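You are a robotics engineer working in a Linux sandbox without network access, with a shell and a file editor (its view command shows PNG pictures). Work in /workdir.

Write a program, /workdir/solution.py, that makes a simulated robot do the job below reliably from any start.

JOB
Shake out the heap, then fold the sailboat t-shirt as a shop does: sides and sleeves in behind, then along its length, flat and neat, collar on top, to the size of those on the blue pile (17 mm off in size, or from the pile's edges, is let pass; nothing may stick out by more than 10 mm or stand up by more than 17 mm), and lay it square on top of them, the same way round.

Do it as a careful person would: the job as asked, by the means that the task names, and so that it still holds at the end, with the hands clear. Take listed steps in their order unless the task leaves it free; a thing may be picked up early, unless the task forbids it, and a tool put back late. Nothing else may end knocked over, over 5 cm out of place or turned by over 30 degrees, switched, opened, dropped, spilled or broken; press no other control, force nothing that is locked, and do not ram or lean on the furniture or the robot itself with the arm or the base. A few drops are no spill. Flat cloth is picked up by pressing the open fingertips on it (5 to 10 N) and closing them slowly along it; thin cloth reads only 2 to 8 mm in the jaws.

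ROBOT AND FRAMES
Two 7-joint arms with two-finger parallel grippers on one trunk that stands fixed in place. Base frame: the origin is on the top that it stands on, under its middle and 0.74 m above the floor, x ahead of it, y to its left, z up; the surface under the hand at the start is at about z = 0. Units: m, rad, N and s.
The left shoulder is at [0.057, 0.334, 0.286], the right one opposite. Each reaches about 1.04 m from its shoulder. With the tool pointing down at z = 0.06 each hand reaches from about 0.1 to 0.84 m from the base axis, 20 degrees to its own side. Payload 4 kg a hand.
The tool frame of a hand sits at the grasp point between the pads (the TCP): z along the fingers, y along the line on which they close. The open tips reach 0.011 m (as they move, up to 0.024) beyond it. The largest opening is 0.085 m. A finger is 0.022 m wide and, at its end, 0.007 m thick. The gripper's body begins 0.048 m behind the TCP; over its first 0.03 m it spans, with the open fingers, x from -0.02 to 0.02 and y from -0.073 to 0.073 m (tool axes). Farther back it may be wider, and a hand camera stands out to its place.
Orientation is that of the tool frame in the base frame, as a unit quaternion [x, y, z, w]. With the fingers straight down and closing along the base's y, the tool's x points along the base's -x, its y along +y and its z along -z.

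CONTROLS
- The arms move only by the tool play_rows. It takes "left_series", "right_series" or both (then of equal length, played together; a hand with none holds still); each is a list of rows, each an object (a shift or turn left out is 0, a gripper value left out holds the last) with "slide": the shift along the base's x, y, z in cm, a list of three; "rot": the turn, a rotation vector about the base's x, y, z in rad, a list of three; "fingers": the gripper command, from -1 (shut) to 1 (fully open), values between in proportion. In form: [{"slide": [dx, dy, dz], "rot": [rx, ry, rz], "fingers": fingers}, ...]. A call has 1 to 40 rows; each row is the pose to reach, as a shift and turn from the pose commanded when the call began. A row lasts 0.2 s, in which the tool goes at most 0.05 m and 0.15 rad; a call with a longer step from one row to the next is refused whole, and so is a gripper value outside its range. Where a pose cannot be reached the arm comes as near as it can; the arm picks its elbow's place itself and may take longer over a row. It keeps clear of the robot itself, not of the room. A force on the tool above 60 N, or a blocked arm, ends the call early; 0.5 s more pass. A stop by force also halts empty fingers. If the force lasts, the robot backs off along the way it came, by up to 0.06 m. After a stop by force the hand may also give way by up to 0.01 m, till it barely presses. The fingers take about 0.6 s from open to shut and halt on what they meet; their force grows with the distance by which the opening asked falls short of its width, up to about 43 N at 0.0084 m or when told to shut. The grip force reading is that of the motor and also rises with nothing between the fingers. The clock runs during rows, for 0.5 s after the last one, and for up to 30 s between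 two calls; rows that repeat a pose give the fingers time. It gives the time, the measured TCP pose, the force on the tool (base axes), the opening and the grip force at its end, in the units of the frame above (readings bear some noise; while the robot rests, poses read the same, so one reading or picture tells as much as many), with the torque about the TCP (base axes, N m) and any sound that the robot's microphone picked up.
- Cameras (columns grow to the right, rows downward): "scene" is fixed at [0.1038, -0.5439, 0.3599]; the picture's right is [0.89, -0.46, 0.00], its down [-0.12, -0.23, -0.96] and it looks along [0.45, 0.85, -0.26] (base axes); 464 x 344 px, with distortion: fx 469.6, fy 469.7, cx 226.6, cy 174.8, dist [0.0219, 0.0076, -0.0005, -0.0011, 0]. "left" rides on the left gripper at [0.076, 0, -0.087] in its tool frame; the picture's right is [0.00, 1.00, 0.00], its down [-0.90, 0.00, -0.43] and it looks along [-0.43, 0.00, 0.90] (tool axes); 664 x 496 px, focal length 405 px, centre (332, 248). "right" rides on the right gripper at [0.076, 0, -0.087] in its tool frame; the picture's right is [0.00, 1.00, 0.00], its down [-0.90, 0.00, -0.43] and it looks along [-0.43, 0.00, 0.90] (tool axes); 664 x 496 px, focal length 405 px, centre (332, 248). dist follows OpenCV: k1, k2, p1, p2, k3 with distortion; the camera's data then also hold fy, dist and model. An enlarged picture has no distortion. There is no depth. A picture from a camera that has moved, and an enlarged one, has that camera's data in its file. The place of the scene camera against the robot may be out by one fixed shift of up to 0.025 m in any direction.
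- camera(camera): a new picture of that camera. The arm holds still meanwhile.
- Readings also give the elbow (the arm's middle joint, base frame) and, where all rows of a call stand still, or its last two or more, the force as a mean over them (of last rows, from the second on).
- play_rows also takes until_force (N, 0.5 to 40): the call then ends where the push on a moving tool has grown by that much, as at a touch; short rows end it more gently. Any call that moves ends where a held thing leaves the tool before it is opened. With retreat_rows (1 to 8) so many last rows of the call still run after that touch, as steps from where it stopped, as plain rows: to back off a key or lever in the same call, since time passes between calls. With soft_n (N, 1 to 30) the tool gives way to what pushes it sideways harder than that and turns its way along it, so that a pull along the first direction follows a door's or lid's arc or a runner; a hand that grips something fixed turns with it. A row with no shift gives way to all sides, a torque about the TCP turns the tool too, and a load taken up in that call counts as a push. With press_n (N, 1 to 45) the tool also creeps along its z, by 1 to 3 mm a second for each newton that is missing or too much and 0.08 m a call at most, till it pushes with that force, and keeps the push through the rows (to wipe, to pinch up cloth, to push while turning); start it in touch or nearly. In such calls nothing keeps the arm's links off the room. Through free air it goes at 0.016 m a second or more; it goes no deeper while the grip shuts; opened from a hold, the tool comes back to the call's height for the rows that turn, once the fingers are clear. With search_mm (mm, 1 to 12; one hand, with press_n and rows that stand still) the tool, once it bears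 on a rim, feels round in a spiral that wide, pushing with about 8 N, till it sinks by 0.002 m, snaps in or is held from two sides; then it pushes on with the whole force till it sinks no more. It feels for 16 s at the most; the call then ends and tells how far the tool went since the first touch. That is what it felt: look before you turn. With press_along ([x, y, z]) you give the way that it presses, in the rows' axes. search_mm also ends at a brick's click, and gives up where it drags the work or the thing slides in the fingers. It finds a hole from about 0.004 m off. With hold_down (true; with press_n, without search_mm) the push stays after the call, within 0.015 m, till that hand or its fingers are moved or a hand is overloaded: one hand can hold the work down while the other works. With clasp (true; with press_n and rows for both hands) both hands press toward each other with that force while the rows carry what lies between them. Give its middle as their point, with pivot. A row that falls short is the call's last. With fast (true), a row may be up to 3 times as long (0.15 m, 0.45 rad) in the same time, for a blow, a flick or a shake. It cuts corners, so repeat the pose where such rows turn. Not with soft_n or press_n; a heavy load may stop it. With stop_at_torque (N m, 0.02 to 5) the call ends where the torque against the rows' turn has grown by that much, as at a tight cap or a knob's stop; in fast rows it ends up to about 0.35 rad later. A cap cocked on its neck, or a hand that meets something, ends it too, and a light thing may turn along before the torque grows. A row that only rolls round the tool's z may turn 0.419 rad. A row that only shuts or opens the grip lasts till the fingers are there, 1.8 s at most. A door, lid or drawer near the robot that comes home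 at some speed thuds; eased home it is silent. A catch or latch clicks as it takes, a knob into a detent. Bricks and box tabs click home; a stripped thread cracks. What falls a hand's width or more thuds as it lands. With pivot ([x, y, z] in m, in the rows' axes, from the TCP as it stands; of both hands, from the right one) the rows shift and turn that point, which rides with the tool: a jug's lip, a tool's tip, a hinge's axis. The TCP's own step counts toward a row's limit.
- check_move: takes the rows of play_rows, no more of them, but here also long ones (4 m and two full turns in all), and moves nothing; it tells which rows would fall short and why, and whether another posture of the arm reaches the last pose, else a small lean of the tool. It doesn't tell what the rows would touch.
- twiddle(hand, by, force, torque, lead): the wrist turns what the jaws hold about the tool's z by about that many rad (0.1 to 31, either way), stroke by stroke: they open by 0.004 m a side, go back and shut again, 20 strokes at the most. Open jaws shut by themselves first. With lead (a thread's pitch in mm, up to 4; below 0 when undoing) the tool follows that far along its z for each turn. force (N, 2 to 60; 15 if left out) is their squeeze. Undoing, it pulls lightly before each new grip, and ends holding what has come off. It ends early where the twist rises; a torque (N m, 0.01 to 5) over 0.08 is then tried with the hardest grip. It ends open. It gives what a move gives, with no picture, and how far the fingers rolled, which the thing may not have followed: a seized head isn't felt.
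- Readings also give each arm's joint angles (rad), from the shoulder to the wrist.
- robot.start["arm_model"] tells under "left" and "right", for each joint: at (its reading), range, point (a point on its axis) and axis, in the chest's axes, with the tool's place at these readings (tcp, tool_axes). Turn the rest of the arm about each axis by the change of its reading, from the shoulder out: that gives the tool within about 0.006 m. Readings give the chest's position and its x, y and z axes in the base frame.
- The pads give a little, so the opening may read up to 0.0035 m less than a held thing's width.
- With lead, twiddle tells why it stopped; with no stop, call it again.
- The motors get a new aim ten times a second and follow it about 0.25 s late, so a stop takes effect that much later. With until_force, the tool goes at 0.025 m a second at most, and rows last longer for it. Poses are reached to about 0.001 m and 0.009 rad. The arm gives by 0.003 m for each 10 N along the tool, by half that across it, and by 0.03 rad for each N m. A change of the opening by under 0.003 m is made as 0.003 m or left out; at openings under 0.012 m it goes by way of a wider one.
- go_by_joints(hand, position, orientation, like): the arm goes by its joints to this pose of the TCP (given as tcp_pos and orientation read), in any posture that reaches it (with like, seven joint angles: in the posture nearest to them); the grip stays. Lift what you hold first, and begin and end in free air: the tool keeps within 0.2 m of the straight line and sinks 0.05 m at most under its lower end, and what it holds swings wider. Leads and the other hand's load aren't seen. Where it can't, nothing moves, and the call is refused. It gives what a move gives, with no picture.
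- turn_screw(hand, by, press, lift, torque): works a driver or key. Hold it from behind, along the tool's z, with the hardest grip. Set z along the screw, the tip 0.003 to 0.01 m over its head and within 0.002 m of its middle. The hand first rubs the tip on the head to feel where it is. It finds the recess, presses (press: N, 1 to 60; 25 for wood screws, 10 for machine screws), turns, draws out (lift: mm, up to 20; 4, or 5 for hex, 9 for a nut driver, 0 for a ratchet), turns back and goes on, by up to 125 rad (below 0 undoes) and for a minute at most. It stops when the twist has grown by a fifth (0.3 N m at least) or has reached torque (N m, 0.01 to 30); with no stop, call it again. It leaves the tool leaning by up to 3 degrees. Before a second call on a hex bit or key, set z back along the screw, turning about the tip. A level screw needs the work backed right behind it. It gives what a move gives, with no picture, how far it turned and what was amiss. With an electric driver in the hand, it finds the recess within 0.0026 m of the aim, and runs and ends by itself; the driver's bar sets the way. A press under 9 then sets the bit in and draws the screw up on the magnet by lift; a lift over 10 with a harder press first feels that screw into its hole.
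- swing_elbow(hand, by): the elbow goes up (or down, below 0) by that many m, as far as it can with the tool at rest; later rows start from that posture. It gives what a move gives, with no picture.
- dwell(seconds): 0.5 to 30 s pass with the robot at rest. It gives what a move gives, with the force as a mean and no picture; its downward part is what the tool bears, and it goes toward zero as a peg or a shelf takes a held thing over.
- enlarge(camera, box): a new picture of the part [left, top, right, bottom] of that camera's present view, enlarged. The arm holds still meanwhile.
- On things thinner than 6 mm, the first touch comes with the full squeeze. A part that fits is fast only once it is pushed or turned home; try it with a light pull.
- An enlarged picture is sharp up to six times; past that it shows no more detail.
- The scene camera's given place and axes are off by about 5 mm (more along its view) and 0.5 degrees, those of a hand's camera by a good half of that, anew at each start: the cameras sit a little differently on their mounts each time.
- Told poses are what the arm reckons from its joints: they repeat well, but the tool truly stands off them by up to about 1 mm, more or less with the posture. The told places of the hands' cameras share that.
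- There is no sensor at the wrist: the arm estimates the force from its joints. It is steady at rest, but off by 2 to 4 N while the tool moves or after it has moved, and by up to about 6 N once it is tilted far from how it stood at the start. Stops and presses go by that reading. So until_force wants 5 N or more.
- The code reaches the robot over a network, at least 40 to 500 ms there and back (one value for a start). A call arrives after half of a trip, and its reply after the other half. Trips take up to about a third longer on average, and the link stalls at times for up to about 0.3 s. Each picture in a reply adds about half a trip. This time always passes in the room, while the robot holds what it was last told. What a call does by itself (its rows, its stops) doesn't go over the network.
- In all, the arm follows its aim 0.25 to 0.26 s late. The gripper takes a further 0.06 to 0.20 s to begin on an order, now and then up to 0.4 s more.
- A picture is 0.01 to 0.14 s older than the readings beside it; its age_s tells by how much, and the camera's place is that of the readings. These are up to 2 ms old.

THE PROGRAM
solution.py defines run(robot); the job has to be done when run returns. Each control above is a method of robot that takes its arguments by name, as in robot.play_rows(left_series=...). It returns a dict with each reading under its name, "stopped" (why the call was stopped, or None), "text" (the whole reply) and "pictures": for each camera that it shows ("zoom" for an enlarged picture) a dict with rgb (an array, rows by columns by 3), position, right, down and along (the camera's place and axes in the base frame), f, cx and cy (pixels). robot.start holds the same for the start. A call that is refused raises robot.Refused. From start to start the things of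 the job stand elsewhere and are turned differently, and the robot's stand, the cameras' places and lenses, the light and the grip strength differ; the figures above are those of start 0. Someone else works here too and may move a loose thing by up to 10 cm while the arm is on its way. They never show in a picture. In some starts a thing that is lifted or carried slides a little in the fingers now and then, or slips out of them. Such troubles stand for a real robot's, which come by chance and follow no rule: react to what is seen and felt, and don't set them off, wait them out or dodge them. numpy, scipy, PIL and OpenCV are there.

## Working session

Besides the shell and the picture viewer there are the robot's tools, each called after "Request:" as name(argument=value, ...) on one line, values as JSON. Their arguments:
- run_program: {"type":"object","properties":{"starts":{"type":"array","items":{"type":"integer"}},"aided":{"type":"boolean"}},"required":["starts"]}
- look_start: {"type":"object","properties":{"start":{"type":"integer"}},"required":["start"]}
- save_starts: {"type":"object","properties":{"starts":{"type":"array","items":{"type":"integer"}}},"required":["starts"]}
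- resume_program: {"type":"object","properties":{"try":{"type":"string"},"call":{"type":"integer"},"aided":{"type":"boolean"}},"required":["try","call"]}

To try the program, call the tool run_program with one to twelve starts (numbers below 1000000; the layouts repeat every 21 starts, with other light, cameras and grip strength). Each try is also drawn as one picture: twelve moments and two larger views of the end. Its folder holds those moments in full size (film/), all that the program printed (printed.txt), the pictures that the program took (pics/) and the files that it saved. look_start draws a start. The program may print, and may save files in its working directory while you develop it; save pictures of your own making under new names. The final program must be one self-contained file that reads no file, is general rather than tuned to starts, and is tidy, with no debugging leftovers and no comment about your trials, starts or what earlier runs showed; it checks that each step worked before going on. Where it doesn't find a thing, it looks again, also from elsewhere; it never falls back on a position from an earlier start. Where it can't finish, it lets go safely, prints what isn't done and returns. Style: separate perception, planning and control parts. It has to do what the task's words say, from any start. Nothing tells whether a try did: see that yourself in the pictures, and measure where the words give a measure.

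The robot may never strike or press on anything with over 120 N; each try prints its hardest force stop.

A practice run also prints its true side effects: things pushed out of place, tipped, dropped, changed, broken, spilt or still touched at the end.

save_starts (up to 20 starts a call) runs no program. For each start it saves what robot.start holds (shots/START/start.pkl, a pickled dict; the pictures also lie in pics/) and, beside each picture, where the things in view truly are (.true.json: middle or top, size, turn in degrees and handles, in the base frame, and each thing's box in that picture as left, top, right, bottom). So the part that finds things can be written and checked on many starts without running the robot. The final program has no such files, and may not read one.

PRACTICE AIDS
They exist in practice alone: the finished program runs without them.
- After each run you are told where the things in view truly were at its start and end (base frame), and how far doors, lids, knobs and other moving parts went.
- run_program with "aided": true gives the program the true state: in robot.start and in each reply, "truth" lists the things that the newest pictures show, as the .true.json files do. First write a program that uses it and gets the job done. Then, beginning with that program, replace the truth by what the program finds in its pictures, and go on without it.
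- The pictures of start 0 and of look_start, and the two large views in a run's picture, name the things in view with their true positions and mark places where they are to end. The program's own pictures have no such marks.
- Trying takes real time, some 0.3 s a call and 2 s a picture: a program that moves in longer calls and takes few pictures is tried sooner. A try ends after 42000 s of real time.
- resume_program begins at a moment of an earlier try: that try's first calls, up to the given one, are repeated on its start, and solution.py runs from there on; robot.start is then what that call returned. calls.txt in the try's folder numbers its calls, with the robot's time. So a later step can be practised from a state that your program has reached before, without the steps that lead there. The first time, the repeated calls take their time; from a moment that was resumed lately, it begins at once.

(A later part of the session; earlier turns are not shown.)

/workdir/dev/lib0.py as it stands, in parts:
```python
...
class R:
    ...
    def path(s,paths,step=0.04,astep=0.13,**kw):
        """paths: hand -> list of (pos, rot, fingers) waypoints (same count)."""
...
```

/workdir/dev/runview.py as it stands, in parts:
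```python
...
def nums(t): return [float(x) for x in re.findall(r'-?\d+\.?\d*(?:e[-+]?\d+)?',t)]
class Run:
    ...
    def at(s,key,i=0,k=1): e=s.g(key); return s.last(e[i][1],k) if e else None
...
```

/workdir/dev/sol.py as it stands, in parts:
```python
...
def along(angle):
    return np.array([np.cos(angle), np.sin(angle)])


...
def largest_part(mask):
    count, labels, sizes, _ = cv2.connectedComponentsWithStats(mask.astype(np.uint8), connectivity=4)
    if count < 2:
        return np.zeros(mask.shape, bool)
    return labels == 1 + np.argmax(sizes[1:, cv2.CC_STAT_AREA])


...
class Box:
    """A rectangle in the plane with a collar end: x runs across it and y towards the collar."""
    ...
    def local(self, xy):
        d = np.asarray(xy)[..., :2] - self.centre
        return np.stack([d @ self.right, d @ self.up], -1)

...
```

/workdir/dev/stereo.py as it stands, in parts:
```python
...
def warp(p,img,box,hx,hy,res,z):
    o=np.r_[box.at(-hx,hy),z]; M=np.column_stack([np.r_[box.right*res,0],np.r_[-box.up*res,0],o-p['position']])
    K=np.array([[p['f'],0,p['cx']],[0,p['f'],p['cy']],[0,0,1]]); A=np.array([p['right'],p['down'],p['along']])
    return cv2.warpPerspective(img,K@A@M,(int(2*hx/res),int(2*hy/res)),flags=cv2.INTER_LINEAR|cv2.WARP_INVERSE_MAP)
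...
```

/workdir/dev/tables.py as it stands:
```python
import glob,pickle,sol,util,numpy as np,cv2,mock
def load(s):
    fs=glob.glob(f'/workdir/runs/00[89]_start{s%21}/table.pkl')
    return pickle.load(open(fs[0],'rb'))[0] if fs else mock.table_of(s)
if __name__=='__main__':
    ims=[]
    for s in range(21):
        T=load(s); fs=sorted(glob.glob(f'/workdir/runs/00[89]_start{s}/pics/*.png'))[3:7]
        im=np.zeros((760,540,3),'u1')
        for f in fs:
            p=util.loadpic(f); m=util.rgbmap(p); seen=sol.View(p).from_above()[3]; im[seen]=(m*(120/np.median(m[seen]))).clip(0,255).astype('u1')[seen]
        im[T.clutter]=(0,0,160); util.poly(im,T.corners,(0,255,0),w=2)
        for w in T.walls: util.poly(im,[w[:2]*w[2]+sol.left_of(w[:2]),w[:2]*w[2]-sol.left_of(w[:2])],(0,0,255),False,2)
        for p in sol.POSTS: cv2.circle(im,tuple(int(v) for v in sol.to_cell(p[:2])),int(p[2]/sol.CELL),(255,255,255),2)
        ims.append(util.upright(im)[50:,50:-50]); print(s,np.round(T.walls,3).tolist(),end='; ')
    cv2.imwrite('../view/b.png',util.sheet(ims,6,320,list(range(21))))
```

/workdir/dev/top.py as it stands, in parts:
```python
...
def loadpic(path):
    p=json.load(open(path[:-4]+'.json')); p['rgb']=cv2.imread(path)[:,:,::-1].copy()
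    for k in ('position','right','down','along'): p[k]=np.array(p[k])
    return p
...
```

```bash
cd /workdir/dev; cat v7.py; cat v6.py; cat runview.py; cat sum.sh; cat t26.py; ls ../runs | tail -14
```

```text
import sys
from runview import *
b=sys.argv[1]; R=[Run(f'{b}_start{s}') for s in sys.argv[2:]]; rows=[[],[],[]]
res=0.0017;hx=0.245;hy=0.245
def draw(im,box,pl):
    v=[nums(t) for t in re.findall(r'array\(\[([^\]]*)\]',pl)]; P=lambda a:(int((a[0]+hx)/res),int((hy-a[1])/res))
    for p,c in zip(v,((0,0,255),(0,160,255),(0,255,0),(255,255,0))):
        q=box.local(np.array(p[:2])); d=box.local(box.centre+along(p[3]+np.pi/2))*0.018; cv2.line(im,P(q-d),P(q+d),c,2)
        cv2.line(im,P(q),P(q+box.local(box.centre+np.array(p[4:6]))*0.06),(255,255,255),1)
for r in R:
    box=Box(r.body.centre,r.body.angle,0,0); n=r.g('BODY')[0][1]; m=r.g('STRIP')[0][1]
    P=[x for x in r.g('PLAN') if n<=x[1]<=m][-2:]; J=[x for x in r.g('JAWS') if n<=x[1]<=m][-2:]
    for k in(0,1):
        im=pic(r.last(P[k][1])[0],box,hx,hy,res,0.006); draw(im,box,P[k][2]); rows[k].append(label(im,f'{r.start} {J[k][2][5:]} d{P[k][2].split()[2]}'))
    rows[2].append(mark(pic(r.at('STRIP')[0],box,hx,hy,res,0.008),hx,hy,res,0.0945,-0.22,0.22))
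cv2.imwrite('/workdir/view/a.png',np.vstack([np.hstack(x) for x in rows]))
import sys
from runview import *
b=sys.argv[1]; R=[Run(f'{b}_start{s}') for s in sys.argv[2:]]; rows=[[],[],[]]
def planned(r,after,im,box,hx,hy,res):
    pl=[x for x in r.g('PLAN') if x[1]>=after][0][2]; v=[nums(t) for t in re.findall(r'array\(\[([^\]]*)\]',pl)]
    for p,c in zip((v[0],v[2]),((0,0,255),(0,255,0))):
        q=box.local(np.array(p[:2])); P=lambda a:(int((a[0]+hx)/res),int((hy-a[1])/res))
        d=box.local(box.centre+along(p[3]+np.pi/2))*0.024; cv2.line(im,P(q-d),P(q+d),c,1); cv2.circle(im,P(q+d),3,c,1); cv2.circle(im,P(q-d),3,c,1)
    return [x for x in r.g('JAWS') if x[1]>=after][0][2][5:]
for r in R:
    res=0.0011; box=Box(r.body.at(0,0.0),r.body.angle,0,0); e=r.g('STRIP')[0]
    im=pic(r.at('STRIP')[0],box,0.13,0.25,res,0.008); t=planned(r,e[1],im,box,0.13,0.25,res); rows[0].append(label(im,f'{r.start} {t}'))
    rows[1].append(mark(pic(r.at('PACKET')[0],Box(r.body.at(0,-0.165),r.body.angle+np.pi,0,0),0.13,0.15,res,0.016),0.13,0.15,res,0.0945,-0.1145,0.1145))
    if r.g('STACK'):
        p=nums([x for x in r.g('PILE') if x[1]<r.g('STACK')[0][1]][-1][2]); pile=Box(p[1:3],p[3],0,0)
        rows[2].append(mark(pic(r.at('STACK',-1,2)[0],pile,0.13,0.15,res,0.059),0.13,0.15,res,0.0945,-0.1145,0.1145))
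    else: rows[2].append(rows[1][-1]*0)
cv2.imwrite('/workdir/view/a.png',np.vstack([np.hstack(x) for x in rows]))
import re,sys,glob,os,numpy as np,cv2
from sol import *
from stereo import warp,truepile,heights,show
from top import loadpic
def nums(t): return [float(x) for x in re.findall(r'-?\d+\.?\d*(?:e[-+]?\d+)?',t)]
class Run:
    def __init__(s,name):
        s.name=name; s.dir=f'/workdir/runs/{name}'; s.L=open(s.dir+'/log.txt').read().split('\n'); s.start=int(name.split('start')[-1])
        s.zoom={}; fs=sorted(glob.glob(s.dir+'/pics/*zoom.png'),key=lambda f:int(os.path.basename(f).split('_')[0])); ns=[int(l.split()[0][1:]) for l in s.L if l.startswith('#') and ' enlarge ' in l]
        s.zoom=dict(zip(ns,fs)); s.ev=[]; n=0
        for l in s.L:
            if l.startswith('#'): n=int(l.split()[0][1:])
            elif l and l.split()[0].isupper(): s.ev.append((l.split()[0],n,l))
        g=lambda k:[e for e in s.ev if e[0]==k]; s.g=g
        if g('SITE'): v=nums(g('SITE')[0][2]); s.site=Box(v[:2],v[2],0.32,0.44)
        if g('BODY'): b=nums(g('BODY')[0][2]); s.body=Box(s.site.at(b[0],b[1]),s.site.angle+b[2],b[3],b[4])
        s.pile=truepile(s.start)
    def last(s,n,k=1): return [s.zoom[m] for m in sorted(s.zoom) if m<=n][-k:]
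    def at(s,key,i=0,k=1): e=s.g(key); return s.last(e[i][1],k) if e else None
def pic(f,box,hx,hy,res=0.001,z=0.006):
    W,H=int(2*hx/res),int(2*hy/res)
    if f is None: return np.zeros((H,W,3),'u1')
    p=loadpic(f); im=warp(p,p['rgb'],box,hx,hy,res,z)[:,:,::-1].astype('f4'); return np.clip(im*125/np.median(im[im.sum(2)>0]),0,255).astype('u1').copy()
def mark(im,hx,hy,res,x,y0,y1,col=(255,255,255)):
    P=lambda a,b:(int(round((a+hx)/res)),int(round((hy-b)/res))); cv2.rectangle(im,P(-x,y1),P(x,y0),col,1); return im
def label(im,t): cv2.putText(im,str(t),(3,14),0,0.5,(0,255,255),1); return im
def grid(ims,n):
    ims=ims+[np.zeros_like(ims[0])]*(-len(ims)%n); return np.vstack([np.hstack(ims[i:i+n]) for i in range(0,len(ims),n)])
if __name__=='__main__':
    b,what=sys.argv[1:3]; R=[Run(f'{b}_start{s}') for s in sys.argv[3:]]; ims=[]
    for r in R:
        if what=='flat' and r.g('BODY'): ims.append(label(pic(r.at('BODY')[0],r.body,0.26,0.25,0.0015),r.start))
        if what=='strip' and r.g('STRIP'): ims.append(label(mark(pic(r.at('STRIP')[0],r.body,0.14,0.25,0.001,0.01),0.14,0.25,0.001,0.0945,-0.22,0.22),r.start))
        if what=='packet' and r.g('PACKET'): ims.append(label(mark(pic(r.at('PACKET')[0],Box(r.body.at(0,0.107),r.body.angle,0,0),0.14,0.15,0.0008,0.014),0.14,0.15,0.0008,0.0945,-0.1145,0.1145),r.start))
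        if what in('final','first') and r.g('STACK'): ims.append(label(mark(pic(r.at('STACK',-1 if what=='final' else 0,2)[0],r.pile,0.14,0.16,0.0008,0.056),0.14,0.16,0.0008,0.0945,-0.1145,0.1145),r.start))
    cv2.imwrite('/workdir/view/a.png',grid(ims,{'strip':6}.get(what,5 if len(ims) in(5,9,10) else 4)))
b=$1; shift
for s in "$@"; do f=/workdir/runs/${b}_start$s/log.txt; echo "== $s L$((s%21)) $(grep -h '^Not done\|Error' $f | cut -c1-170 | head -2 | tr '\n' ' ')"; grep -h "^DID\|^JAWS\|^FLAT" $f | sed 's/^DID \(.\)[a-z]* \([0-9]*\).*/\1\2 |/; s/^FLAT \(.\).*/flat=\1/; s/^JAWS//; s/\/[0-9]*//g' | tr '\n' ' '; echo; grep -h "^PACKET\|^STACK" $f | sed -E 's/([0-9]\.[0-9]{3})[0-9]+/\1/g; s/ \[.it.*//' | cut -c1-80 | tr '\n' ' '; echo; done
from t23 import *
import sol
np.set_printoptions(precision=2,suppress=True)
def report(sp,b):
    log=[]
    for steps in site_tasks(b,sp.pile):
        c,st,mv,_=ranked(sp.but(margin=SITE_MARGIN),steps)[0]; rows,_=in_steps(mv,0.04,0.2); P=np.stack([rows[h] for h in HANDS],1)
        (l,lb),(r,rb)=(sp.room(h,P[:,k]) for k,h in enumerate(HANDS))
        log.append('%.0f(d%.0f %d,%d,%d)'%(c,st.drawback,l.min()*1000,r.min()*1000,arm_gap(lb,rb).min()*1000))
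    cb=clearance(sp,on_shirt(b,*dense(mirrored(BODY_OUTLINE)).T)).min(); cs=clearance(sp,on_shirt(b,*mirrored(SLEEVE_OUTLINE).T)).min()
    return ' '.join(map(str,[np.round(b.centre,2),round(np.degrees(b.angle)),'clear %d %d'%(cb*1000,cs*1000),*log]))
def heap_of(s): return dense(np.array(util.truth(s)[0]['corners'])[:,:2],0.01)
if __name__=='__main__':
  keep=sol.choose_site
  for s in map(int,sys.argv[1:]):
    sp=space_of(s); t=time.time(); L=[]
    def spy(space,*a): o=keep(space,*a); L.append('%s:%s'%(np.round(sp.pile.local(space.pile.centre),2)+0.,round(o[0])) if o[1] else ''); return o
    sol.choose_site=spy; route,b=choose_workplace(sp,heap_of(s))
    print(s,len(L),*filter(None,L),'route',[np.round(sp.pile.local(sp.pile.centre+r),2)+0. for r in route],'cpu',round(time.time()-t)); print('    ',report(sp.but(pile=sp.pile.shifted(sum(route))),b),flush=True)
018_start313
018_start314
019_start315
019_start316
019_start318
019_start319
019_start320
019_start321
019_start322
019_start323
019_start324
019_start328
019_start334
019_start335
```

View /workdir/view/a.png

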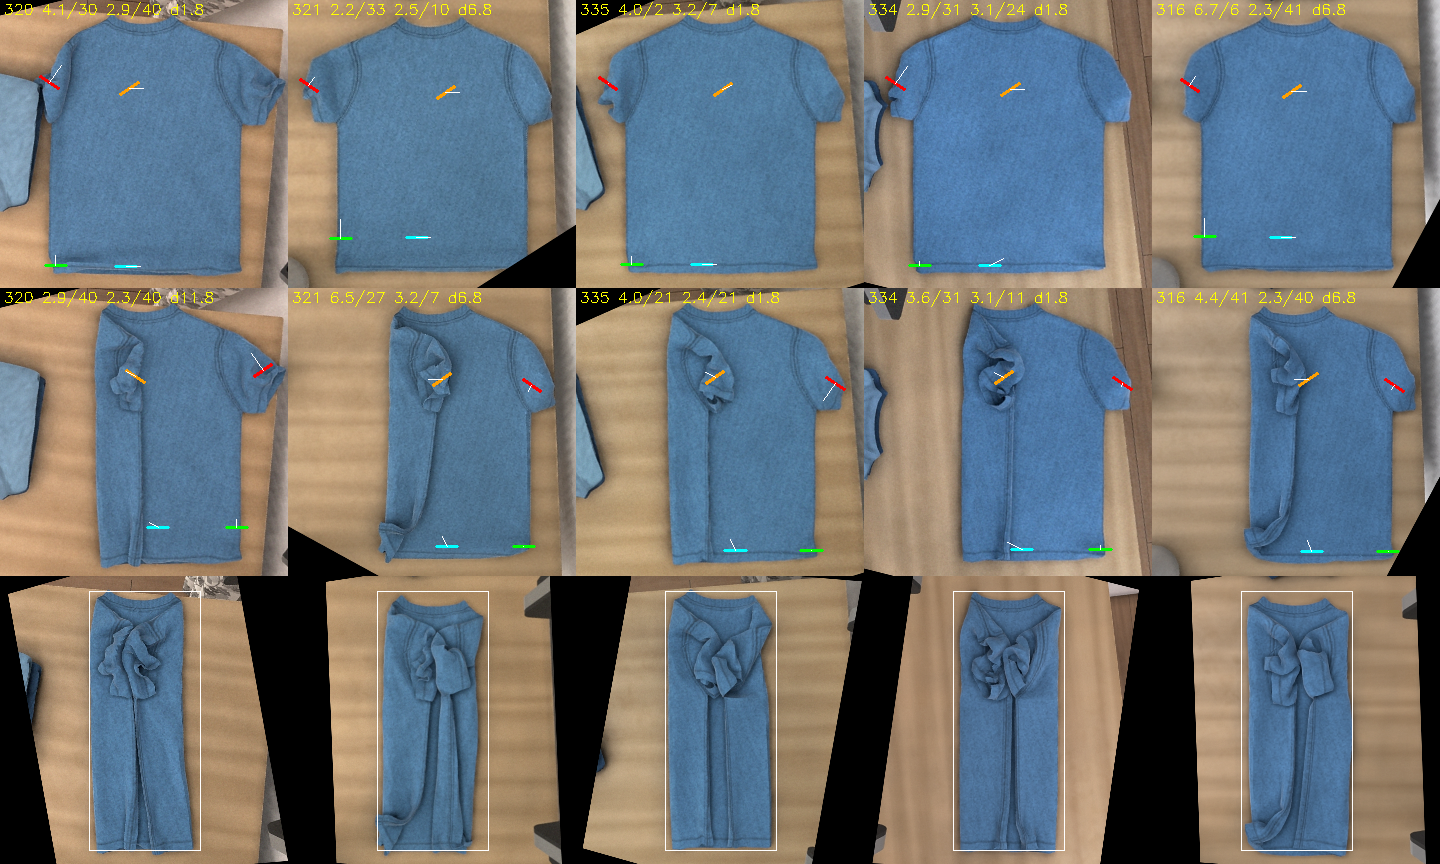

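```bash
cd /workdir/dev; cat > t32.py <<'E'
import sys,pickle
from runview import *
np.set_printoptions(precision=0,suppress=True,linewidth=200)
out=[]
for d in sorted(glob.glob('/workdir/runs/01[3-9]_start*')+glob.glob('/workdir/runs/02*_start*')):
    n=os.path.basename(d)
    try: r=Run(n)
    except Exception as e: continue
    if not(r.g('STRIP') and r.g('BODY') and r.g('PLAN')): continue
    a,m=r.g('BODY')[0][1],r.g('STRIP')[0][1]
    if len(r.g('BODY'))>1 and r.g('BODY')[1][1]<m: continue
    P=[x for x in r.g('PLAN') if a<=x[1]<=m]; 
    v=[nums(t) for t in re.findall(r'array\(\[([^\]]*)\]',r.g('STRIP')[0][2])]
    if len(v)<2 or len(v[-1])!=7: continue
    tuck=[t for t in r.g('TUCK') if a<=t[1]<=m]
    for x in P:
        p=np.array([nums(t) for t in re.findall(r'array\(\[([^\]]*)\]',x[2])])
        if len(p)!=4: continue
        q=r.body.local(p[:,:2]); k=0 if q[0,1]>q[2,1] else 2; side=int(np.sign(q[k,0])); row=[]
        for j in (k,2-k):
            o=along(p[j,3]+np.pi/2); o=o*np.sign(o@r.body.right*side); ol=np.array([o@r.body.right*side,o@r.body.up]); pl=(q[j]*[side,1])-0.018*ol
            row.append((*pl,np.arctan2(ol[1],ol[0]),p[j,4:6]@r.body.right*side,p[j,4:6]@r.body.up,(pl[0]+side*q[j+1,0])/2))
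        out.append(dict(n=n,side=side,sleeve=row[0],hem=row[1],reach=np.array(v[-2] if side>0 else v[-1]),tuck=any(int(t[2].split()[1])==side for t in tuck)))
pickle.dump(out,open('/tmp/sides.pkl','wb'))
for o in sorted(out,key=lambda o:(round(o['sleeve'][2],1),o['sleeve'][0])):
    s,h=o['sleeve'],o['hem']; print(o['n'][1:3]+o['n'][-3:],'%2d'%o['side'],'x%3d sk%4.1f l%4.1f%5.1f ln%3d'%(s[0]*1e3,s[2],s[3],s[4],s[5]*1e3),'| y%4d sk%4.1f ln%3d'%(h[1]*1e3,h[2],h[5]*1e3),' '.join('%3d'%(z*1e3) for z in o['reach'][[0,2,4,5,6]]),'T'*o['tuck'])
E
python t32.py > /tmp/o.txt; wc -l /tmp/o.txt; cat /tmp/o.txt | cut -c1-90
```

```text
109 /tmp/o.txt
18299 -1 x144 sk-0.6 l-0.0  0.0 ln 85 | y-202 sk-0.0 ln 81  75  80  80  83  78 
19316  1 x152 sk-0.6 l-0.1 -0.1 ln 86 | y-202 sk 0.0 ln 82  87  91  89  87  87 
19321  1 x154 sk-0.6 l-0.1 -0.2 ln 86 | y-194 sk-0.0 ln 81  66  73  75  72  83 
18300  1 x159 sk-0.6 l-0.2 -0.2 ln 86 | y-204 sk-0.0 ln 81  79  89  86  86  83 
18314  1 x169 sk-0.6 l-0.2 -0.3 ln 85 | y-205 sk 0.0 ln 81  74  78  75  70  79 
18299  1 x179 sk-0.6 l-0.3 -0.5 ln 86 | y-205 sk 0.0 ln 81  85  82  79  76  71 
18311 -1 x179 sk-0.6 l-0.2 -0.3 ln 86 | y-204 sk 0.0 ln 81  85  82  78  78  80 
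19334  1 x179 sk-0.6 l-0.0 -0.1 ln 86 | y-198 sk-0.0 ln 81  81  85  84  85  85 
18310  1 x180 sk-0.6 l-0.2 -0.3 ln 85 | y-200 sk-0.0 ln 81  88  87  79  76  73 
19335  1 x181 sk-0.6 l-0.3 -0.5 ln 86 | y-200 sk 0.0 ln 81  86  85  80  71  82 
18313  1 x182 sk-0.6 l-0.0 -0.1 ln 86 | y-204 sk-0.0 ln 81  87  86  82  82  84 
19328 -1 x187 sk-0.6 l-0.2 -0.3 ln 85 | y-208 sk-0.6 ln 80  75  81  83  83  83 
18304  1 x188 sk-0.6 l-0.2 -0.2 ln 85 | y-199 sk-0.6 ln 81  89  88  85  87  87 
17277  1 x141 sk-0.0 l 0.0  0.0 ln 77 | y-200 sk-0.0 ln 76  91  89  84  84  87 
17282 -1 x147 sk-0.0 l-0.0  0.0 ln 78 | y-204 sk-0.0 ln 76  89  88  86  84  85 
19319  1 x148 sk 0.0 l 0.0  0.0 ln 86 | y-202 sk 0.0 ln 82  85  90  91  91  94 
15228  1 x148 sk 0.0 l 0.0  0.0 ln 98 | y-201 sk 0.0 ln 78 102 108 111 113 117 
15t30 -1 x149 sk-0.0 l-0.0  0.0 ln 94 | y-202 sk-0.0 ln 78  93  95  96  99 105 
15t32 -1 x149 sk-0.0 l-0.0  0.0 ln 96 | y-199 sk-0.0 ln 79  97 104 109 110 110 
17281 -1 x150 sk-0.0 l-0.0  0.0 ln 76 | y-204 sk-0.0 ln 75  86  86  84  85  84 
16270 -1 x150 sk-0.0 l-0.0  0.0 ln 81 | y-204 sk 0.0 ln 76  89  91  88  88  89 
15228 -1 x150 sk-0.0 l-0.0  0.0 ln 98 | y-202 sk-0.0 ln 78  89  95  97  99  98 
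15t32  1 x151 sk 0.0 l 0.0  0.0 ln 96 | y-207 sk 0.0 ln 79  90  92  93  96 100 
15222  1 x152 sk-0.0 l 0.0  0.0 ln 92 | y-202 sk-0.0 ln 78  96 101 103 105 107 
15227  1 x152 sk 0.0 l 0.0  0.0 ln 94 | y-204 sk-0.0 ln 77  89  96 100 103 110 
16261 -1 x152 sk 0.0 l-0.0  0.0 ln 83 | y-201 sk 0.0 ln 77  86  89  87  89  89 
16259  1 x152 sk-0.0 l 0.0  0.0 ln 82 | y-203 sk-0.0 ln 76  91  94  90  90  92 
16264  1 x154 sk 0.0 l 0.0  0.0 ln 81 | y-203 sk 0.0 ln 75  85  87  89  92  94 
15t34  1 x154 sk-0.0 l-0.0  0.5 ln 96 | y-193 sk-0.6 ln 81  96  98  99 101 107 
17280 -1 x154 sk 0.0 l-0.0  0.0 ln 77 | y-205 sk 0.0 ln 75  92  89  88  89  91 
15227 -1 x154 sk-0.0 l-0.0  0.0 ln 95 | y-204 sk 0.0 ln 78  95 101 104 104 101 
15t23  1 x154 sk-0.0 l 0.0  0.0 ln 95 | y-200 sk-0.0 ln 78  90  94  95  98  97 
16256  1 x155 sk 0.0 l 0.0  0.0 ln 81 | y-202 sk 0.0 ln 76  93  92  89  89  92 
15t30  1 x156 sk 0.0 l 0.0  0.0 ln 94 | y-204 sk 0.0 ln 77  88  93  99 102 111 
16260 -1 x156 sk 0.0 l-0.0  0.0 ln 81 | y-205 sk 0.0 ln 75  84  84  83  82  83 
16264 -1 x156 sk-0.0 l-0.0  0.0 ln 81 | y-206 sk 0.0 ln 75  88  86  85  85  85 
16263  1 x157 sk-0.0 l 0.0  0.0 ln 82 | y-196 sk-0.0 ln 76  96  96  90  88  86 
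17276  1 x157 sk 0.0 l 0.0  0.0 ln 77 | y-205 sk 0.0 ln 76  94  93  88  87  87 
15t24 -1 x158 sk 0.0 l-0.0  0.0 ln 94 | y-201 sk 0.0 ln 78  95 105 109 111 109 
16270  1 x158 sk 0.0 l 0.0  0.0 ln 81 | y-206 sk-0.0 ln 75  84  90  91  89  92 
15218 -1 x158 sk 0.0 l-0.0  0.0 ln 98 | y-204 sk 0.0 ln 77  97 102 105 107 108 
16254  1 x158 sk-0.0 l-0.0  0.2 ln 81 | y-189 sk-0.0 ln 75  87  91  88  89  93 
17274 -1 x159 sk-0.0 l 0.0 -0.0 ln 78 | y-192 sk-0.6 ln 77  85  87  85  86  85 
16265  1 x159 sk 0.0 l 0.0  0.0 ln 82 | y-204 sk 0.0 ln 76  86  97  93  90  93 
15218  1 x159 sk-0.0 l 0.0  0.0 ln 98 | y-206 sk-0.0 ln 78  95 100 101 103 107 
15t24  1 x160 sk-0.0 l 0.0  0.0 ln 94 | y-206 sk-0.0 ln 78  90  89  94  99 108 
17287 -1 x160 sk-0.0 l-0.0  0.0 ln 77 | y-200 sk-0.0 ln 76  91  92  92  90  88 
17273 -1 x160 sk 0.0 l-0.0  0.0 ln 77 | y-202 sk 0.0 ln 75  96  94  89  88  87 
17276 -1 x161 sk-0.0 l-0.0  0.0 ln 78 | y-201 sk-0.0 ln 76  84  88  88  87  89 
16255  1 x161 sk-0.0 l 0.0  0.0 ln 81 | y-200 sk-0.0 ln 76  90  88  88  88  90 
17281  1 x162 sk 0.0 l 0.0  0.0 ln 77 | y-200 sk 0.0 ln 76  87  90  87  88  87 
16266 -1 x162 sk 0.0 l-0.0  0.0 ln 81 | y-200 sk-0.0 ln 76  90  91  90  92  93 
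16259 -1 x162 sk 0.0 l-0.0  0.0 ln 81 | y-202 sk 0.0 ln 75  86  93  95  94  96 
16261  1 x163 sk-0.0 l 0.0  0.0 ln 83 | y-204 sk-0.0 ln 77  87  84  86  88  90 
17280  1 x163 sk-0.0 l 0.0  0.0 ln 77 | y-205 sk-0.0 ln 75  83  88  85  86  88 
16256 -1 x163 sk-0.0 l-0.0  0.0 ln 83 | y-203 sk-0.0 ln 77  88  93  90  90  89 
15222 -1 x163 sk 0.0 l-0.0  0.0 ln 92 | y-210 sk 0.0 ln 78  90  96 100 100 100 
19315  1 x164 sk-0.0 l-0.0 -0.1 ln 86 | y-197 sk 0.0 ln 81  89  90  88  89  89 
17287  1 x164 sk 0.0 l 0.0  0.0 ln 78 | y-201 sk 0.0 ln 76  86  88  82  81  83 
15t28 -1 x164 sk-0.0 l-0.0  0.0 ln 95 | y-206 sk-0.0 ln 78  98 104 106 108 105 
15t23 -1 x164 sk 0.0 l-0.0  0.0 ln 94 | y-209 sk 0.0 ln 77  91  97 100 104 106 
17283  1 x165 sk-0.0 l 0.0  0.0 ln 77 | y-203 sk-0.0 ln 76  92  93  92  95  97 
16260  1 x165 sk-0.0 l 0.0  0.0 ln 80 | y-210 sk-0.0 ln 75  90  95  95  97 101 
17274  1 x166 sk 0.0 l 0.0  0.0 ln 77 | y-209 sk 0.0 ln 76  98  93  89  90  92 
18304 -1 x166 sk-0.0 l-0.0  0.0 ln 85 | y-204 sk-0.0 ln 81  87  86  83  85  85 
15t28  1 x167 sk 0.0 l 0.0  0.0 ln 95 | y-202 sk 0.0 ln 78  92  97 101 105 108 
16252  1 x168 sk 0.0 l-0.0  0.3 ln 81 | y-206 sk 0.0 ln 75  87  93  92  92  94 
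16265 -1 x170 sk-0.0 l-0.0  0.0 ln 81 | y-203 sk-0.0 ln 76  89  93  96  97  98 
19318  1 x170 sk 0.0 l 0.0  0.0 ln 86 | y-208 sk 0.0 ln 82  77  79  76  75  77 
19319  1 x171 sk 0.0 l-0.0  0.5 ln 87 | y-200 sk-0.6 ln 82  85  90  91  91  94 
18308 -1 x171 sk-0.0 l-0.0  0.0 ln 86 | y-206 sk 0.0 ln 81  90  90  87  87  85 
19324  1 x172 sk 0.0 l 0.0  0.0 ln 84 | y-212 sk 0.0 ln 80  89  86  84  82  81 
18309  1 x172 sk-0.0 l 0.0  0.0 ln 85 | y-200 sk-0.0 ln 81  85  88  88  88  89 
19315 -1 x172 sk 0.0 l-0.0  0.0 ln 85 | y-201 sk-0.0 ln 81  80  83  85  85  86 
16263 -1 x173 sk 0.0 l-0.0  0.0 ln 81 | y-203 sk 0.0 ln 75  89  91  92  93  91 
18308  1 x173 sk 0.0 l 0.0  0.0 ln 86 | y-199 sk-0.0 ln 82  79  86  87  87  87 
19328  1 x173 sk-0.0 l 0.0  0.0 ln 85 | y-205 sk 0.0 ln 81  84  88  88  88  90 
18302 -1 x174 sk-0.0 l-0.0  0.0 ln 86 | y-205 sk-0.0 ln 81  81  82  81  81  79 
16255 -1 x175 sk 0.0 l-0.0  0.0 ln 82 | y-208 sk 0.0 ln 76  93  93  95  95  95 
19319 -1 x176 sk-0.0 l-0.0  0.0 ln 86 | y-199 sk-0.0 ln 82  81  84  82  81  80 
19323  1 x176 sk-0.0 l-0.0  0.5 ln 85 | y-200 sk 0.0 ln 81  80  83  80  82  83 
17282  1 x176 sk 0.0 l 0.0  0.0 ln 77 | y-206 sk 0.0 ln 76  88  91  87  87  88 
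18296  1 x178 sk 0.0 l 0.0  0.0 ln 86 | y-203 sk 0.0 ln 82  83  89  87  86  87 
19324 -1 x178 sk-0.0 l-0.0  0.0 ln 84 | y-201 sk-0.0 ln 79  80  85  83  87  86 
15t34 -1 x179 sk 0.0 l-0.0  0.0 ln 96 | y-200 sk 0.0 ln 79  94 101 105 107 108 
19322  1 x179 sk 0.0 l 0.0  0.0 ln 85 | y-204 sk 0.0 ln 80  77  80  82  82  84 
18296 -1 x180 sk-0.0 l-0.0  0.0 ln 86 | y-205 sk-0.0 ln 82  84  86  86  87  86 
17273  1 x180 sk-0.0 l-0.0  0.4 ln 77 | y-197 sk-0.0 ln 75  76  82  83  83  86 
18311  1 x180 sk-0.0 l 0.0  0.0 ln 85 | y-207 sk-0.0 ln 81  88  90  89  89  88 
16254 -1 x181 sk-0.0 l-0.0  0.0 ln 81 | y-204 sk 0.0 ln 75  92  94  95  96  96 
19322 -1 x182 sk-0.0 l-0.0  0.0 ln 86 | y-201 sk-0.0 ln 82  93  95  94  92  92 
18302  1 x182 sk 0.0 l 0.0  0.0 ln 86 | y-200 sk 0.0 ln 81  84  89  89  88  90 
18309 -1 x186 sk 0.0 l-0.0  0.0 ln 86 | y-205 sk 0.0 ln 81  87  92  91  92  90 
19323 -1 x194 sk 0.0 l-0.0  0.0 ln 85 | y-203 sk-0.0 ln 81  89  92  92  94  92 
17277 -1 x196 sk 0.0 l-0.0  0.0 ln 78 | y-205 sk 0.0 ln 77  86  89  92  92  92 
16252 -1 x197 sk-0.0 l-0.0  0.0 ln 81 | y-211 sk-0.0 ln 76  89  98  99 101  99 
19318 -1 x197 sk-0.0 l-0.0  0.0 ln 85 | y-201 sk-0.0 ln 81  79  90  93  94  96 
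19320 -1 x146 sk 0.6 l-0.3  0.5 ln 85 | y-206 sk 0.0 ln 81  83  90  93  95  92 
17283 -1 x159 sk 0.6 l-0.1  0.2 ln 79 | y-202 sk 0.0 ln 76  76  85  85  86  88 
19316 -1 x165 sk 0.6 l-0.2  0.2 ln 86 | y-157 sk-0.0 ln 81  88  82  80  82  84 
18313 -1 x168 sk 0.6 l-0.3  0.5 ln 86 | y-203 sk 0.0 ln 82  85  86  86  87  89 
18310 -1 x171 sk 0.6 l-0.0  0.0 ln 85 | y-206 sk 0.0 ln 81  86  86  90  94  96 
19335 -1 x175 sk 0.6 l-0.0  0.0 ln 85 | y-204 sk-0.0 ln 81  84  88  90  89  89 
18314 -1 x176 sk 0.6 l-0.3  0.5 ln 86 | y-203 sk-0.0 ln 82  92  91  89  91  95 
19334 -1 x176 sk 0.6 l-0.3  0.5 ln 86 | y-206 sk 0.0 ln 81  83  83  83  82  83 
19320  1 x187 sk 0.6 l-0.3  0.5 ln 86 | y-162 sk-0.0 ln 81  81  68  64  65  66 
16266  1 x192 sk 0.6 l-0.3  0.4 ln 83 | y-191 sk-0.6 ln 77  87  96  93  94  92 
18300 -1 x192 sk 0.6 l-0.0  0.0 ln 85 | y-161 sk 0.0 ln 81  88  82  81  81  81 
19321 -1 x194 sk 0.6 l-0.2  0.2 ln 85 | y-159 sk 0.0 ln 81  91  84  83  84  80 
```

```bash
cd /workdir/dev; cat > t33.py <<'E'
import sys,pickle
from runview import *
np.set_printoptions(precision=0,suppress=True,linewidth=200)
import tables
for d in sorted(sum((glob.glob(f'/workdir/runs/{b}_start*') for b in sys.argv[1:]),[])):
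    n=os.path.basename(d)
    try: r=Run(n)
    except Exception as e: continue
    if not(r.g('STACK') and r.g('STRIP')): continue
    v=[nums(t) for t in re.findall(r'array\(\[([^\]]*)\]',r.g('STRIP')[-1][2])]
    w=np.array(v[-2])+v[-1]
    p=nums([x for x in r.g('PILE') if x[1]<r.g('STACK')[0][1]][-1][2]); pile=Box(p[1:3],p[3],0,0)
    res=0.001; f=r.at('STACK',0,2)[0]; P=loadpic(f); im=warp(P,P['rgb'],pile,0.15,0.17,res,0.059).astype('f4')
    bl=cv2.GaussianBlur(np.log(im[...,2]+1)-np.log(im[...,0]+1),(0,0),1); wood=np.percentile(bl[im.sum(2)>0],10); core=np.median(bl[120:220,110:190])
    m=ndimage.binary_fill_holes(largest_part(cv2.morphologyEx((bl-wood>0.97).astype('u1'),cv2.MORPH_OPEN,np.ones((5,5)))>0))
    rows=m.sum(1); cols=m.sum(0); ys=np.flatnonzero(rows); xs=np.flatnonzero(cols)
    st=nums(r.g('STACK')[0][2])[1:5]; pk=nums(r.g('PACKET')[-1][2])[-2:]
    print(n,'strip',(w[[0,2,4,6]]*1e3),'packet',np.array(pk)*1e3,'stack max',len(xs),len(ys),'med',np.median(rows[ys[30:-30]]),np.median(cols[xs[25:-25]]),'over',np.array(st)*1e3)
E
python t33.py 016 017 018 019 | sed 's/\.0//g; s/\. / /g; s/\.\]/]/g; s/_start/ /'; ls ../runs/019_start315; grep -c . ../runs/019_start315/calls.txt; head -c 600 ../runs/019_start315/calls.txt
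```

```text
016 254 strip [179 185 183 189] packet [201 214] stack max 224 216 med 213.5 194 over [ 19  16 -10  -2]
016 255 strip [183 181 183 185] packet [182 419] stack max 199 340 med 159 312 over [ 41 -31  63  60]
016 256 strip [181 185 179 181] packet [197 218] stack max 209 231 med 201 220 over [15  4  3  1]
016 259 strip [177 187 185 188] packet [203 224] stack max 224 221 med 207 195 over [ 31   2 -20  12]
016 263 strip [185 187 182 177] packet [195 217] stack max 205 220 med 197 181 over [ 6  9 -8 -4]
016 265 strip [175 190 189 191] packet [196 435] stack max 195 340 med 152 326 over [40  0 58 88]
017 273 strip [172 176 172 173] packet [192 228] stack max 191 232 med 187 222 over [ 9 -6 10 -7]
017 274 strip [183 180 174 177] packet [189 228] stack max 195 220 med 189 210 over [ 5 -2 -8 -2]
017 276 strip [178 181 176 176] packet [192 226] stack max 190 220 med 188 209 over [ 6 -7 -3 -7]
017 277 strip [177 178 176 179] packet [226 227] stack max 216 227 med 205 213 over [21  5  2 -6]
017 280 strip [175 177 173 179] packet [195 215] stack max 193 216 med 190 170 over [  2  -2  -2 -13]
017 281 strip [173 176 171 171] packet [184 234] stack max 190 229 med 181 215 over [ -4   3 -11   8]
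017 282 strip [177 179 173 173] packet [199 229] stack max 204 226 med 197.5 215 over [  9   2 -12   6]
018 296 strip [167 175 173 173] packet [183 237] stack max 193 248 med 187 227 over [-11  10  -1  15]
018 299 strip [160 162 159 149] packet [168 227] stack max 174 215 med 164 152.5 over [ -5  -2   0 -14]
018 300 strip [167 171 167 164] packet [186 218] stack max 189 238 med 177 185 over [-5  0 10 -4]
018 302 strip [165 171 170 169] packet [177 222] stack max 209 231 med 121 118 over [-33  28  32 -36]
018 304 strip [176 174 168 172] packet [185 224] stack max 185 228 med 181 218 over [-5 -0 -1 -2]
018 308 strip [169 176 174 172] packet [184 221] stack max 193 226 med 185 210 over [12 -9  5 -8]
018 309 strip [172 180 179 179] packet [185 222] stack max 192 226 med 187 178.5 over [-7  5 -4 -3]
018 310 strip [174 173 169 169] packet [183 224] stack max 188 226 med 182 209 over [-1 -1 -1 -7]
018 311 strip [173 172 167 168] packet [181 236] stack max 183 229 med 178 219 over [-0 -8 -6  2]
018 313 strip [172 172 168 173] packet [192 230] stack max 204 224 med 187 176.5 over [ 11   2  19 -25]
019 315 strip [169 173 173 175] packet [185 222] stack max 186 221 med 182 212.5 over [ 1 -4 -2 -5]
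019 316 strip [175 173 169 171] packet [178 225] stack max 176 214 med 162.5 156.5 over [ -6  -0 -12  -0]
019 318 strip [156 169 169 173] packet [185 220] stack max 190 220 med 183 211 over [ 24 -25  -3  -6]
019 319 strip [166 174 173 174] packet [186 228] stack max 191 226 med 186 176 over [ 17 -16  -3  -0]
019 321 strip [157 157 158 163] packet [194 234] stack max 199 244 med 175.5 193 over [ 1  4 12 -5]
019 322 strip [170 175 176 176] packet [187 230] stack max 199 217 med 188 205 over [  3   4  11 -27]
019 323 strip [169 175 172 175] packet [180 210] stack max 187 212 med 177 164 over [  7 -11  -5 -13]
019 324 strip [169 171 167 167] packet [175 238] stack max 195 226 med 185 209 over [-4 11 -7  3]
019 328 strip [159 169 171 173] packet [176 222] stack max 177 223 med 171 177 over [-20   7  -6   6]
019 334 strip [164 168 167 168] packet [174 226] stack max 180 223 med 170 166.5 over [-19   8   3  -3]
019 335 strip [170 173 170 171] packet [184 210] stack max 195 208 med 189 175 over [  7  -0   4 -23]
calls.txt
film
film.png
log.txt
pics
printed.txt
solution.py
237
1 1.8 s swing_elbow
2 3.3 s swing_elbow
3 3.4 s check_move
4 5.0 s play_rows
5 5.2 s check_move
6 7.0 s play_rows
7 7.1 s check_move
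8 9.3 s play_rows
9 9.4 s check_move
10 10.9 s play_rows
11 11.0 s camera
12 11.2 s camera
13 11.6 s check_move
14 14.2 s play_rows
15 14.4 s check_move
16 16.8 s play_rows
17 16.9 s check_move
18 18.9 s play_rows
19 19.1 s check_move
20 19.9 s play_rows
21 20.0 s camera
22 20.2 s camera
23 20.5 s check_move
24 22.8 s play_rows
25 23.9 s dwell
26 24.0 s enlarge
27 24.2 s check_move
28 26.2 s play_rows
29 27.1 s swing_elbow
30 28.2 s dwell
31 28.4 s enlarge
32 58.
```

```bash
cd /workdir/dev; python v6.py 019 315 316 324 319 322 328
```

```text
(no output)
```

View /workdir/view/a.png

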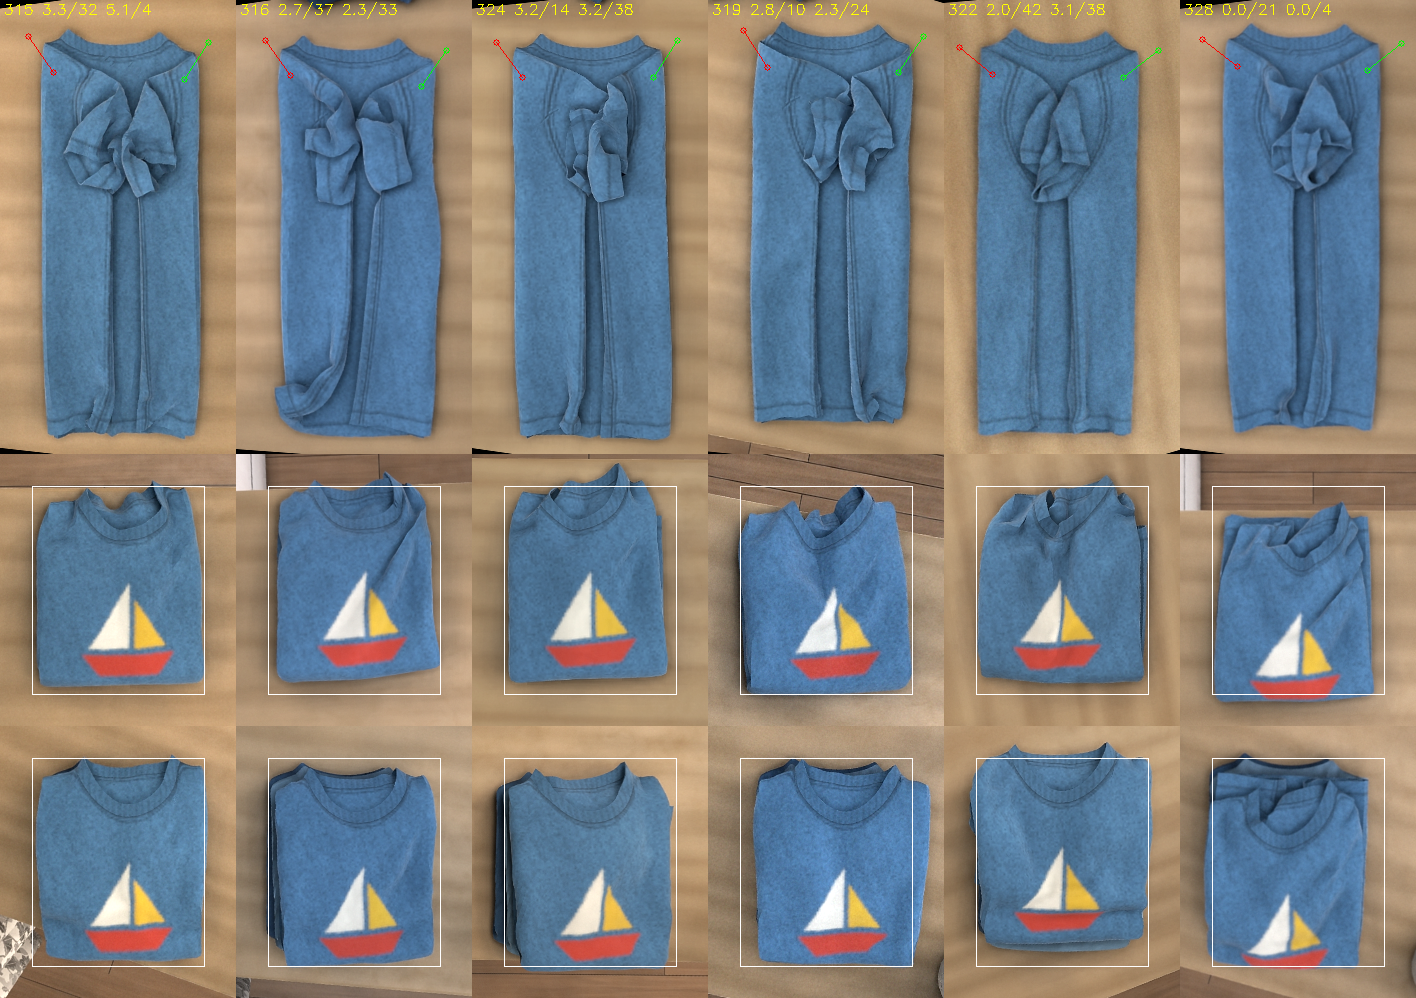

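```bash
cd /workdir/runs; for s in 328 323; do echo == $s; awk '/^STRIP/{f=1} f' 019_start$s/log.txt | grep -v "^#.*\(check_move\|enlarge\|dwell\|camera\|swing\)" | grep -v '^PT\|^STATE' | cut -c1-230 | awk '/^PACKET/{print; exit} {print}' | grep -v '^#' ; done
```

```text
== 328
STRIP [ 0.003 -0.001] 0.0031935344243203545 0.17421494683061883 0.4479670578952593 [array([0.084, 0.086, 0.088, 0.09 , 0.088, 0.088, 0.09 ]), array([0.075, 0.079, 0.081, 0.081, 0.083, 0.083, 0.083])]
PLAN 121 5.0 {'left': (array([ 0.283,  0.08 ,  0.004,  0.903, -0.288, -0.203]), array([ 0.302, -0.36 ,  0.014, -0.897,  0.001,  0.2  ]), np.float64(0.45)), 'right': (array([ 0.464,  0.075,  0.004, -0.897,  0.078,  0.062]), array([
JAWS 0.0/21 0.0/4
HELD 0.0/21 0.0/4
DID False 128 23:30:34
SEEN 132 True 0.068 False
PLAN 136 0.0 {'left': (array([ 0.289,  0.051,  0.004, -2.539,  0.036,  0.146]), array([ 0.302, -0.326,  0.014, -3.739,  0.001,  0.   ]), np.float64(0.15)), 'right': (array([ 0.46 ,  0.042,  0.004, -0.597,  0.056,  0.083]), array([
JAWS 2.8/12 3.7/4
HELD 2.3/12 3.7/4
DID True 145 23:40:31
PILE 153 [0.29  0.251] -1.295 0.1902 0.2296 0.035
SEEN 160 True 0.0336 True
PACKET [-0.001 -0.151] -0.034211220618004745 0.1757218552778577 0.22187920814978426
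== 323
STRIP [-0.004 -0.006] 0.005926184926897449 0.17774838994152936 0.43943492323883304 [array([0.08 , 0.083, 0.083, 0.083, 0.08 , 0.082, 0.083]), array([0.089, 0.09 , 0.092, 0.093, 0.092, 0.094, 0.092])]
PLAN 132 0.0 {'left': (array([ 0.444,  0.048,  0.004,  0.562, -0.529, -0.215]), array([ 0.44 , -0.402,  0.014, -0.638, -0.015,  0.45 ]), np.float64(0.53)), 'right': (array([ 0.614,  0.031,  0.004, -0.638,  0.06 ,  0.08 ]), array([
JAWS 0.0/36 4.0/7
HELD 0.0/36 4.0/7
DID False 139 23:22:53
SEEN 143 True 0.0713 False
PLAN 149 0.0 {'left': (array([ 0.447,  0.03 ,  0.004, -2.58 , -0.085,  0.065]), array([ 0.443, -0.384,  0.014, -3.78 , -0.616,  0.201]), np.float64(0.62)), 'right': (array([ 0.618,  0.01 ,  0.004, -0.638,  0.06 ,  0.08 ]), array([
JAWS 3.3/43 3.3/16
HELD 2.6/43 2.6/14
DID True 158 23:30:37
PILE 166 [0.49  0.211] -1.546 0.1896 0.2295 0.037
SEEN 170 True 0.0329 True
PACKET [ 0.007 -0.157] 0.005592033944560093 0.1802302609845683 0.20957358739234414
```

```bash
cd /workdir/runs; for s in 319 322 ; do echo == $s; awk '/^PACKET/{f=1} f' 019_start$s/log.txt | grep -v '^#' | cut -c1-260 | head -14; done
```

```text
== 319
PACKET [ 0.001 -0.168] 0.0793095042755132 0.1855205724769507 0.22824968021647168
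PLAN 171 0 {'left': (array([ 0.488, -0.163,  0.004,  0.057, -0.017,  0.3  ]), array([0.308, 0.314, 0.055, 0.01 , 0.058, 0.533]), np.float64(1.12)), 'right': (array([ 0.348, -0.196,  0.004,  3.598, -0.216,  0.228]), array([ 0.179,  0.29 ,  0.055,  3.552,  0.341
JAWS 7.6/21 8.0/23
HELD 7.1/21 7.1/21
DID True 180 23:57:54
STATE inspect {'centre': [0.248, 0.225, 0.055], 'corners': [[0.318, 0.332, 0.061], [0.153, 0.306, 0.056], [0.177, 0.112, 0.065], [0.358, 0.143, 0.053]], 'top_z': 0.078, 'own_corners': [[0.277, 0.136, 0.052], [0.235, 0.132, 0.054], [0.184, 0.196, 0.058], [0.317
STACK 189 [ 0.017 -0.016 -0.003 -0.   ] 0.067 0.011 []
right hand would fall short: row 5 (row 5: the arm would meet the other arm; short by 0.009 m and 0.07 rad; no clear posture reaches the last pose from here; it does with the tool turned by [0.244, 0.087, -0.035] rad about the base axes)
right hand would fall short: row 5, 6 (row 5: the arm would meet the other arm; short by 0.015 m and 0.017 rad; no clear posture reaches the last pose from here; it does with the tool turned by [0.244, 0.087, -0.035] rad about the base axes)
right hand would fall short: row 1, 3, 4, 5, 6 (row 1: the arm would meet the other arm; short by 0.028 m and 0.087 rad; no clear posture reaches the last pose from here)
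right hand would fall short: row 1, 2, 4, 5, 6 (row 1: the arm would meet the other arm; short by 0.005 m and 0.017 rad; no clear posture reaches the last pose from here; it does with the tool turned by [0.244, 0.105, -0.035] rad about the base axes)
right hand would fall short: row 8, 9, 10, 11, 12, 13, 14, 15, 16 (row 8: the arm would meet the robot's body; short by 0.004 m and 0.14 rad; no clear posture reaches the last pose from here; it does with the tool turned by [0.244, 0.087, -0.035] rad about the
right hand would fall short: row 2, 3, 4, 5, 6, 7, 8, 9 (row 2: the arm would meet the robot's body; short by 0.004 m and 0.14 rad; no clear posture reaches the last pose from here; it does with the tool turned by [0.244, 0.087, -0.035] rad about the base axes
right hand would fall short: row 2, 3, 4, 5, 6, 7, 8, 9 (row 2: the arm would meet the robot's body; short by 0.004 m and 0.14 rad; no clear posture reaches the last pose from here; it does with the tool turned by [0.244, 0.087, -0.035] rad about the base axes
== 322
PACKET [ 0.007 -0.17 ] -0.04267282447865428 0.18732220987321907 0.22997709944375905
PLAN 141 0 {'left': (array([ 0.368, -0.032,  0.004,  1.536,  0.3  , -0.01 ]), array([0.315, 0.321, 0.054, 2.971, 0.145, 0.373]), np.float64(0.69)), 'right': (array([ 0.336, -0.171,  0.004, -2.006,  0.272, -0.126]), array([ 0.438,  0.274,  0.054, -0.571,  0.145
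JAWS 7.4/24 6.2/34
HELD 7.0/24 5.9/32
DID True 150 23:39:37
STATE inspect {'centre': [0.348, 0.223, 0.056], 'corners': [[0.298, 0.339, 0.063], [0.216, 0.165, 0.048], [0.382, 0.095, 0.059], [0.459, 0.285, 0.054]], 'top_z': 0.085, 'own_corners': [[0.336, 0.132, 0.052], [0.292, 0.154, 0.052], [0.287, 0.226, 0.061], [0.427
STACK 160 [ 0.003  0.004  0.011 -0.027] 0.064 0.018 ['it is not square on the pile', 'a part of it stands up']
right hand would fall short: row 2, 3, 4, 5, 6, 7, 8, 9, 10, 11, 12, 13, 14, 15, 16, 17 (row 2: joint 4 at its end (1 is at the shoulder); short by 0.003 m and 0.017 rad; no clear posture reaches the last pose from here; it does with the tool turned by [0.262,
right hand would fall short: row 2, 3, 4, 5, 6, 7, 8, 9, 10, 11, 12, 13, 14, 15, 16, 17 (row 2: joint 4 at its end (1 is at the shoulder); short by 0.003 m and 0.017 rad; no clear posture reaches the last pose from here; it does with the tool turned by [0.262,
right hand would fall short: row 2, 3, 4, 5, 6, 7, 8, 9, 10, 11, 12, 13, 14, 15, 16, 17 (row 2: joint 4 at its end (1 is at the shoulder); short by 0.003 m and 0.017 rad; no clear posture reaches the last pose from here; it does with the tool turned by [0.262,
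right hand would fall short: row 2, 3, 4, 5, 6, 7, 8, 9, 10, 11, 12, 13, 14, 15, 16, 17 (row 2: joint 4 at its end (1 is at the shoulder); short by 0.003 m and 0.017 rad; no clear posture reaches the last pose from here; it does with the tool turned by [0.262,
right hand would fall short: row 2, 3, 4, 5, 6, 7, 8, 9, 10, 11, 12, 13, 14, 15, 16, 17 (row 2: joint 4 at its end (1 is at the shoulder); short by 0.003 m and 0.017 rad; no clear posture reaches the last pose from here; it does with the tool turned by [0.262,
right hand would fall short: row 2, 3, 4, 5, 6, 7, 8, 9, 10, 11, 12, 13, 14, 15, 16, 17 (row 2: joint 4 at its end (1 is at the shoulder); short by 0.003 m and 0.017 rad; no clear posture reaches the last pose from here; it does with the tool turned by [0.262,
right hand would fall short: row 2, 3, 4, 5, 6, 7, 8, 9, 10, 11, 12, 13, 14, 15, 16, 17 (row 2: joint 4 at its end (1 is at the shoulder); short by 0.003 m and 0.017 rad; no clear posture reaches the last pose from here; it does with the tool turned by [0.262,
```

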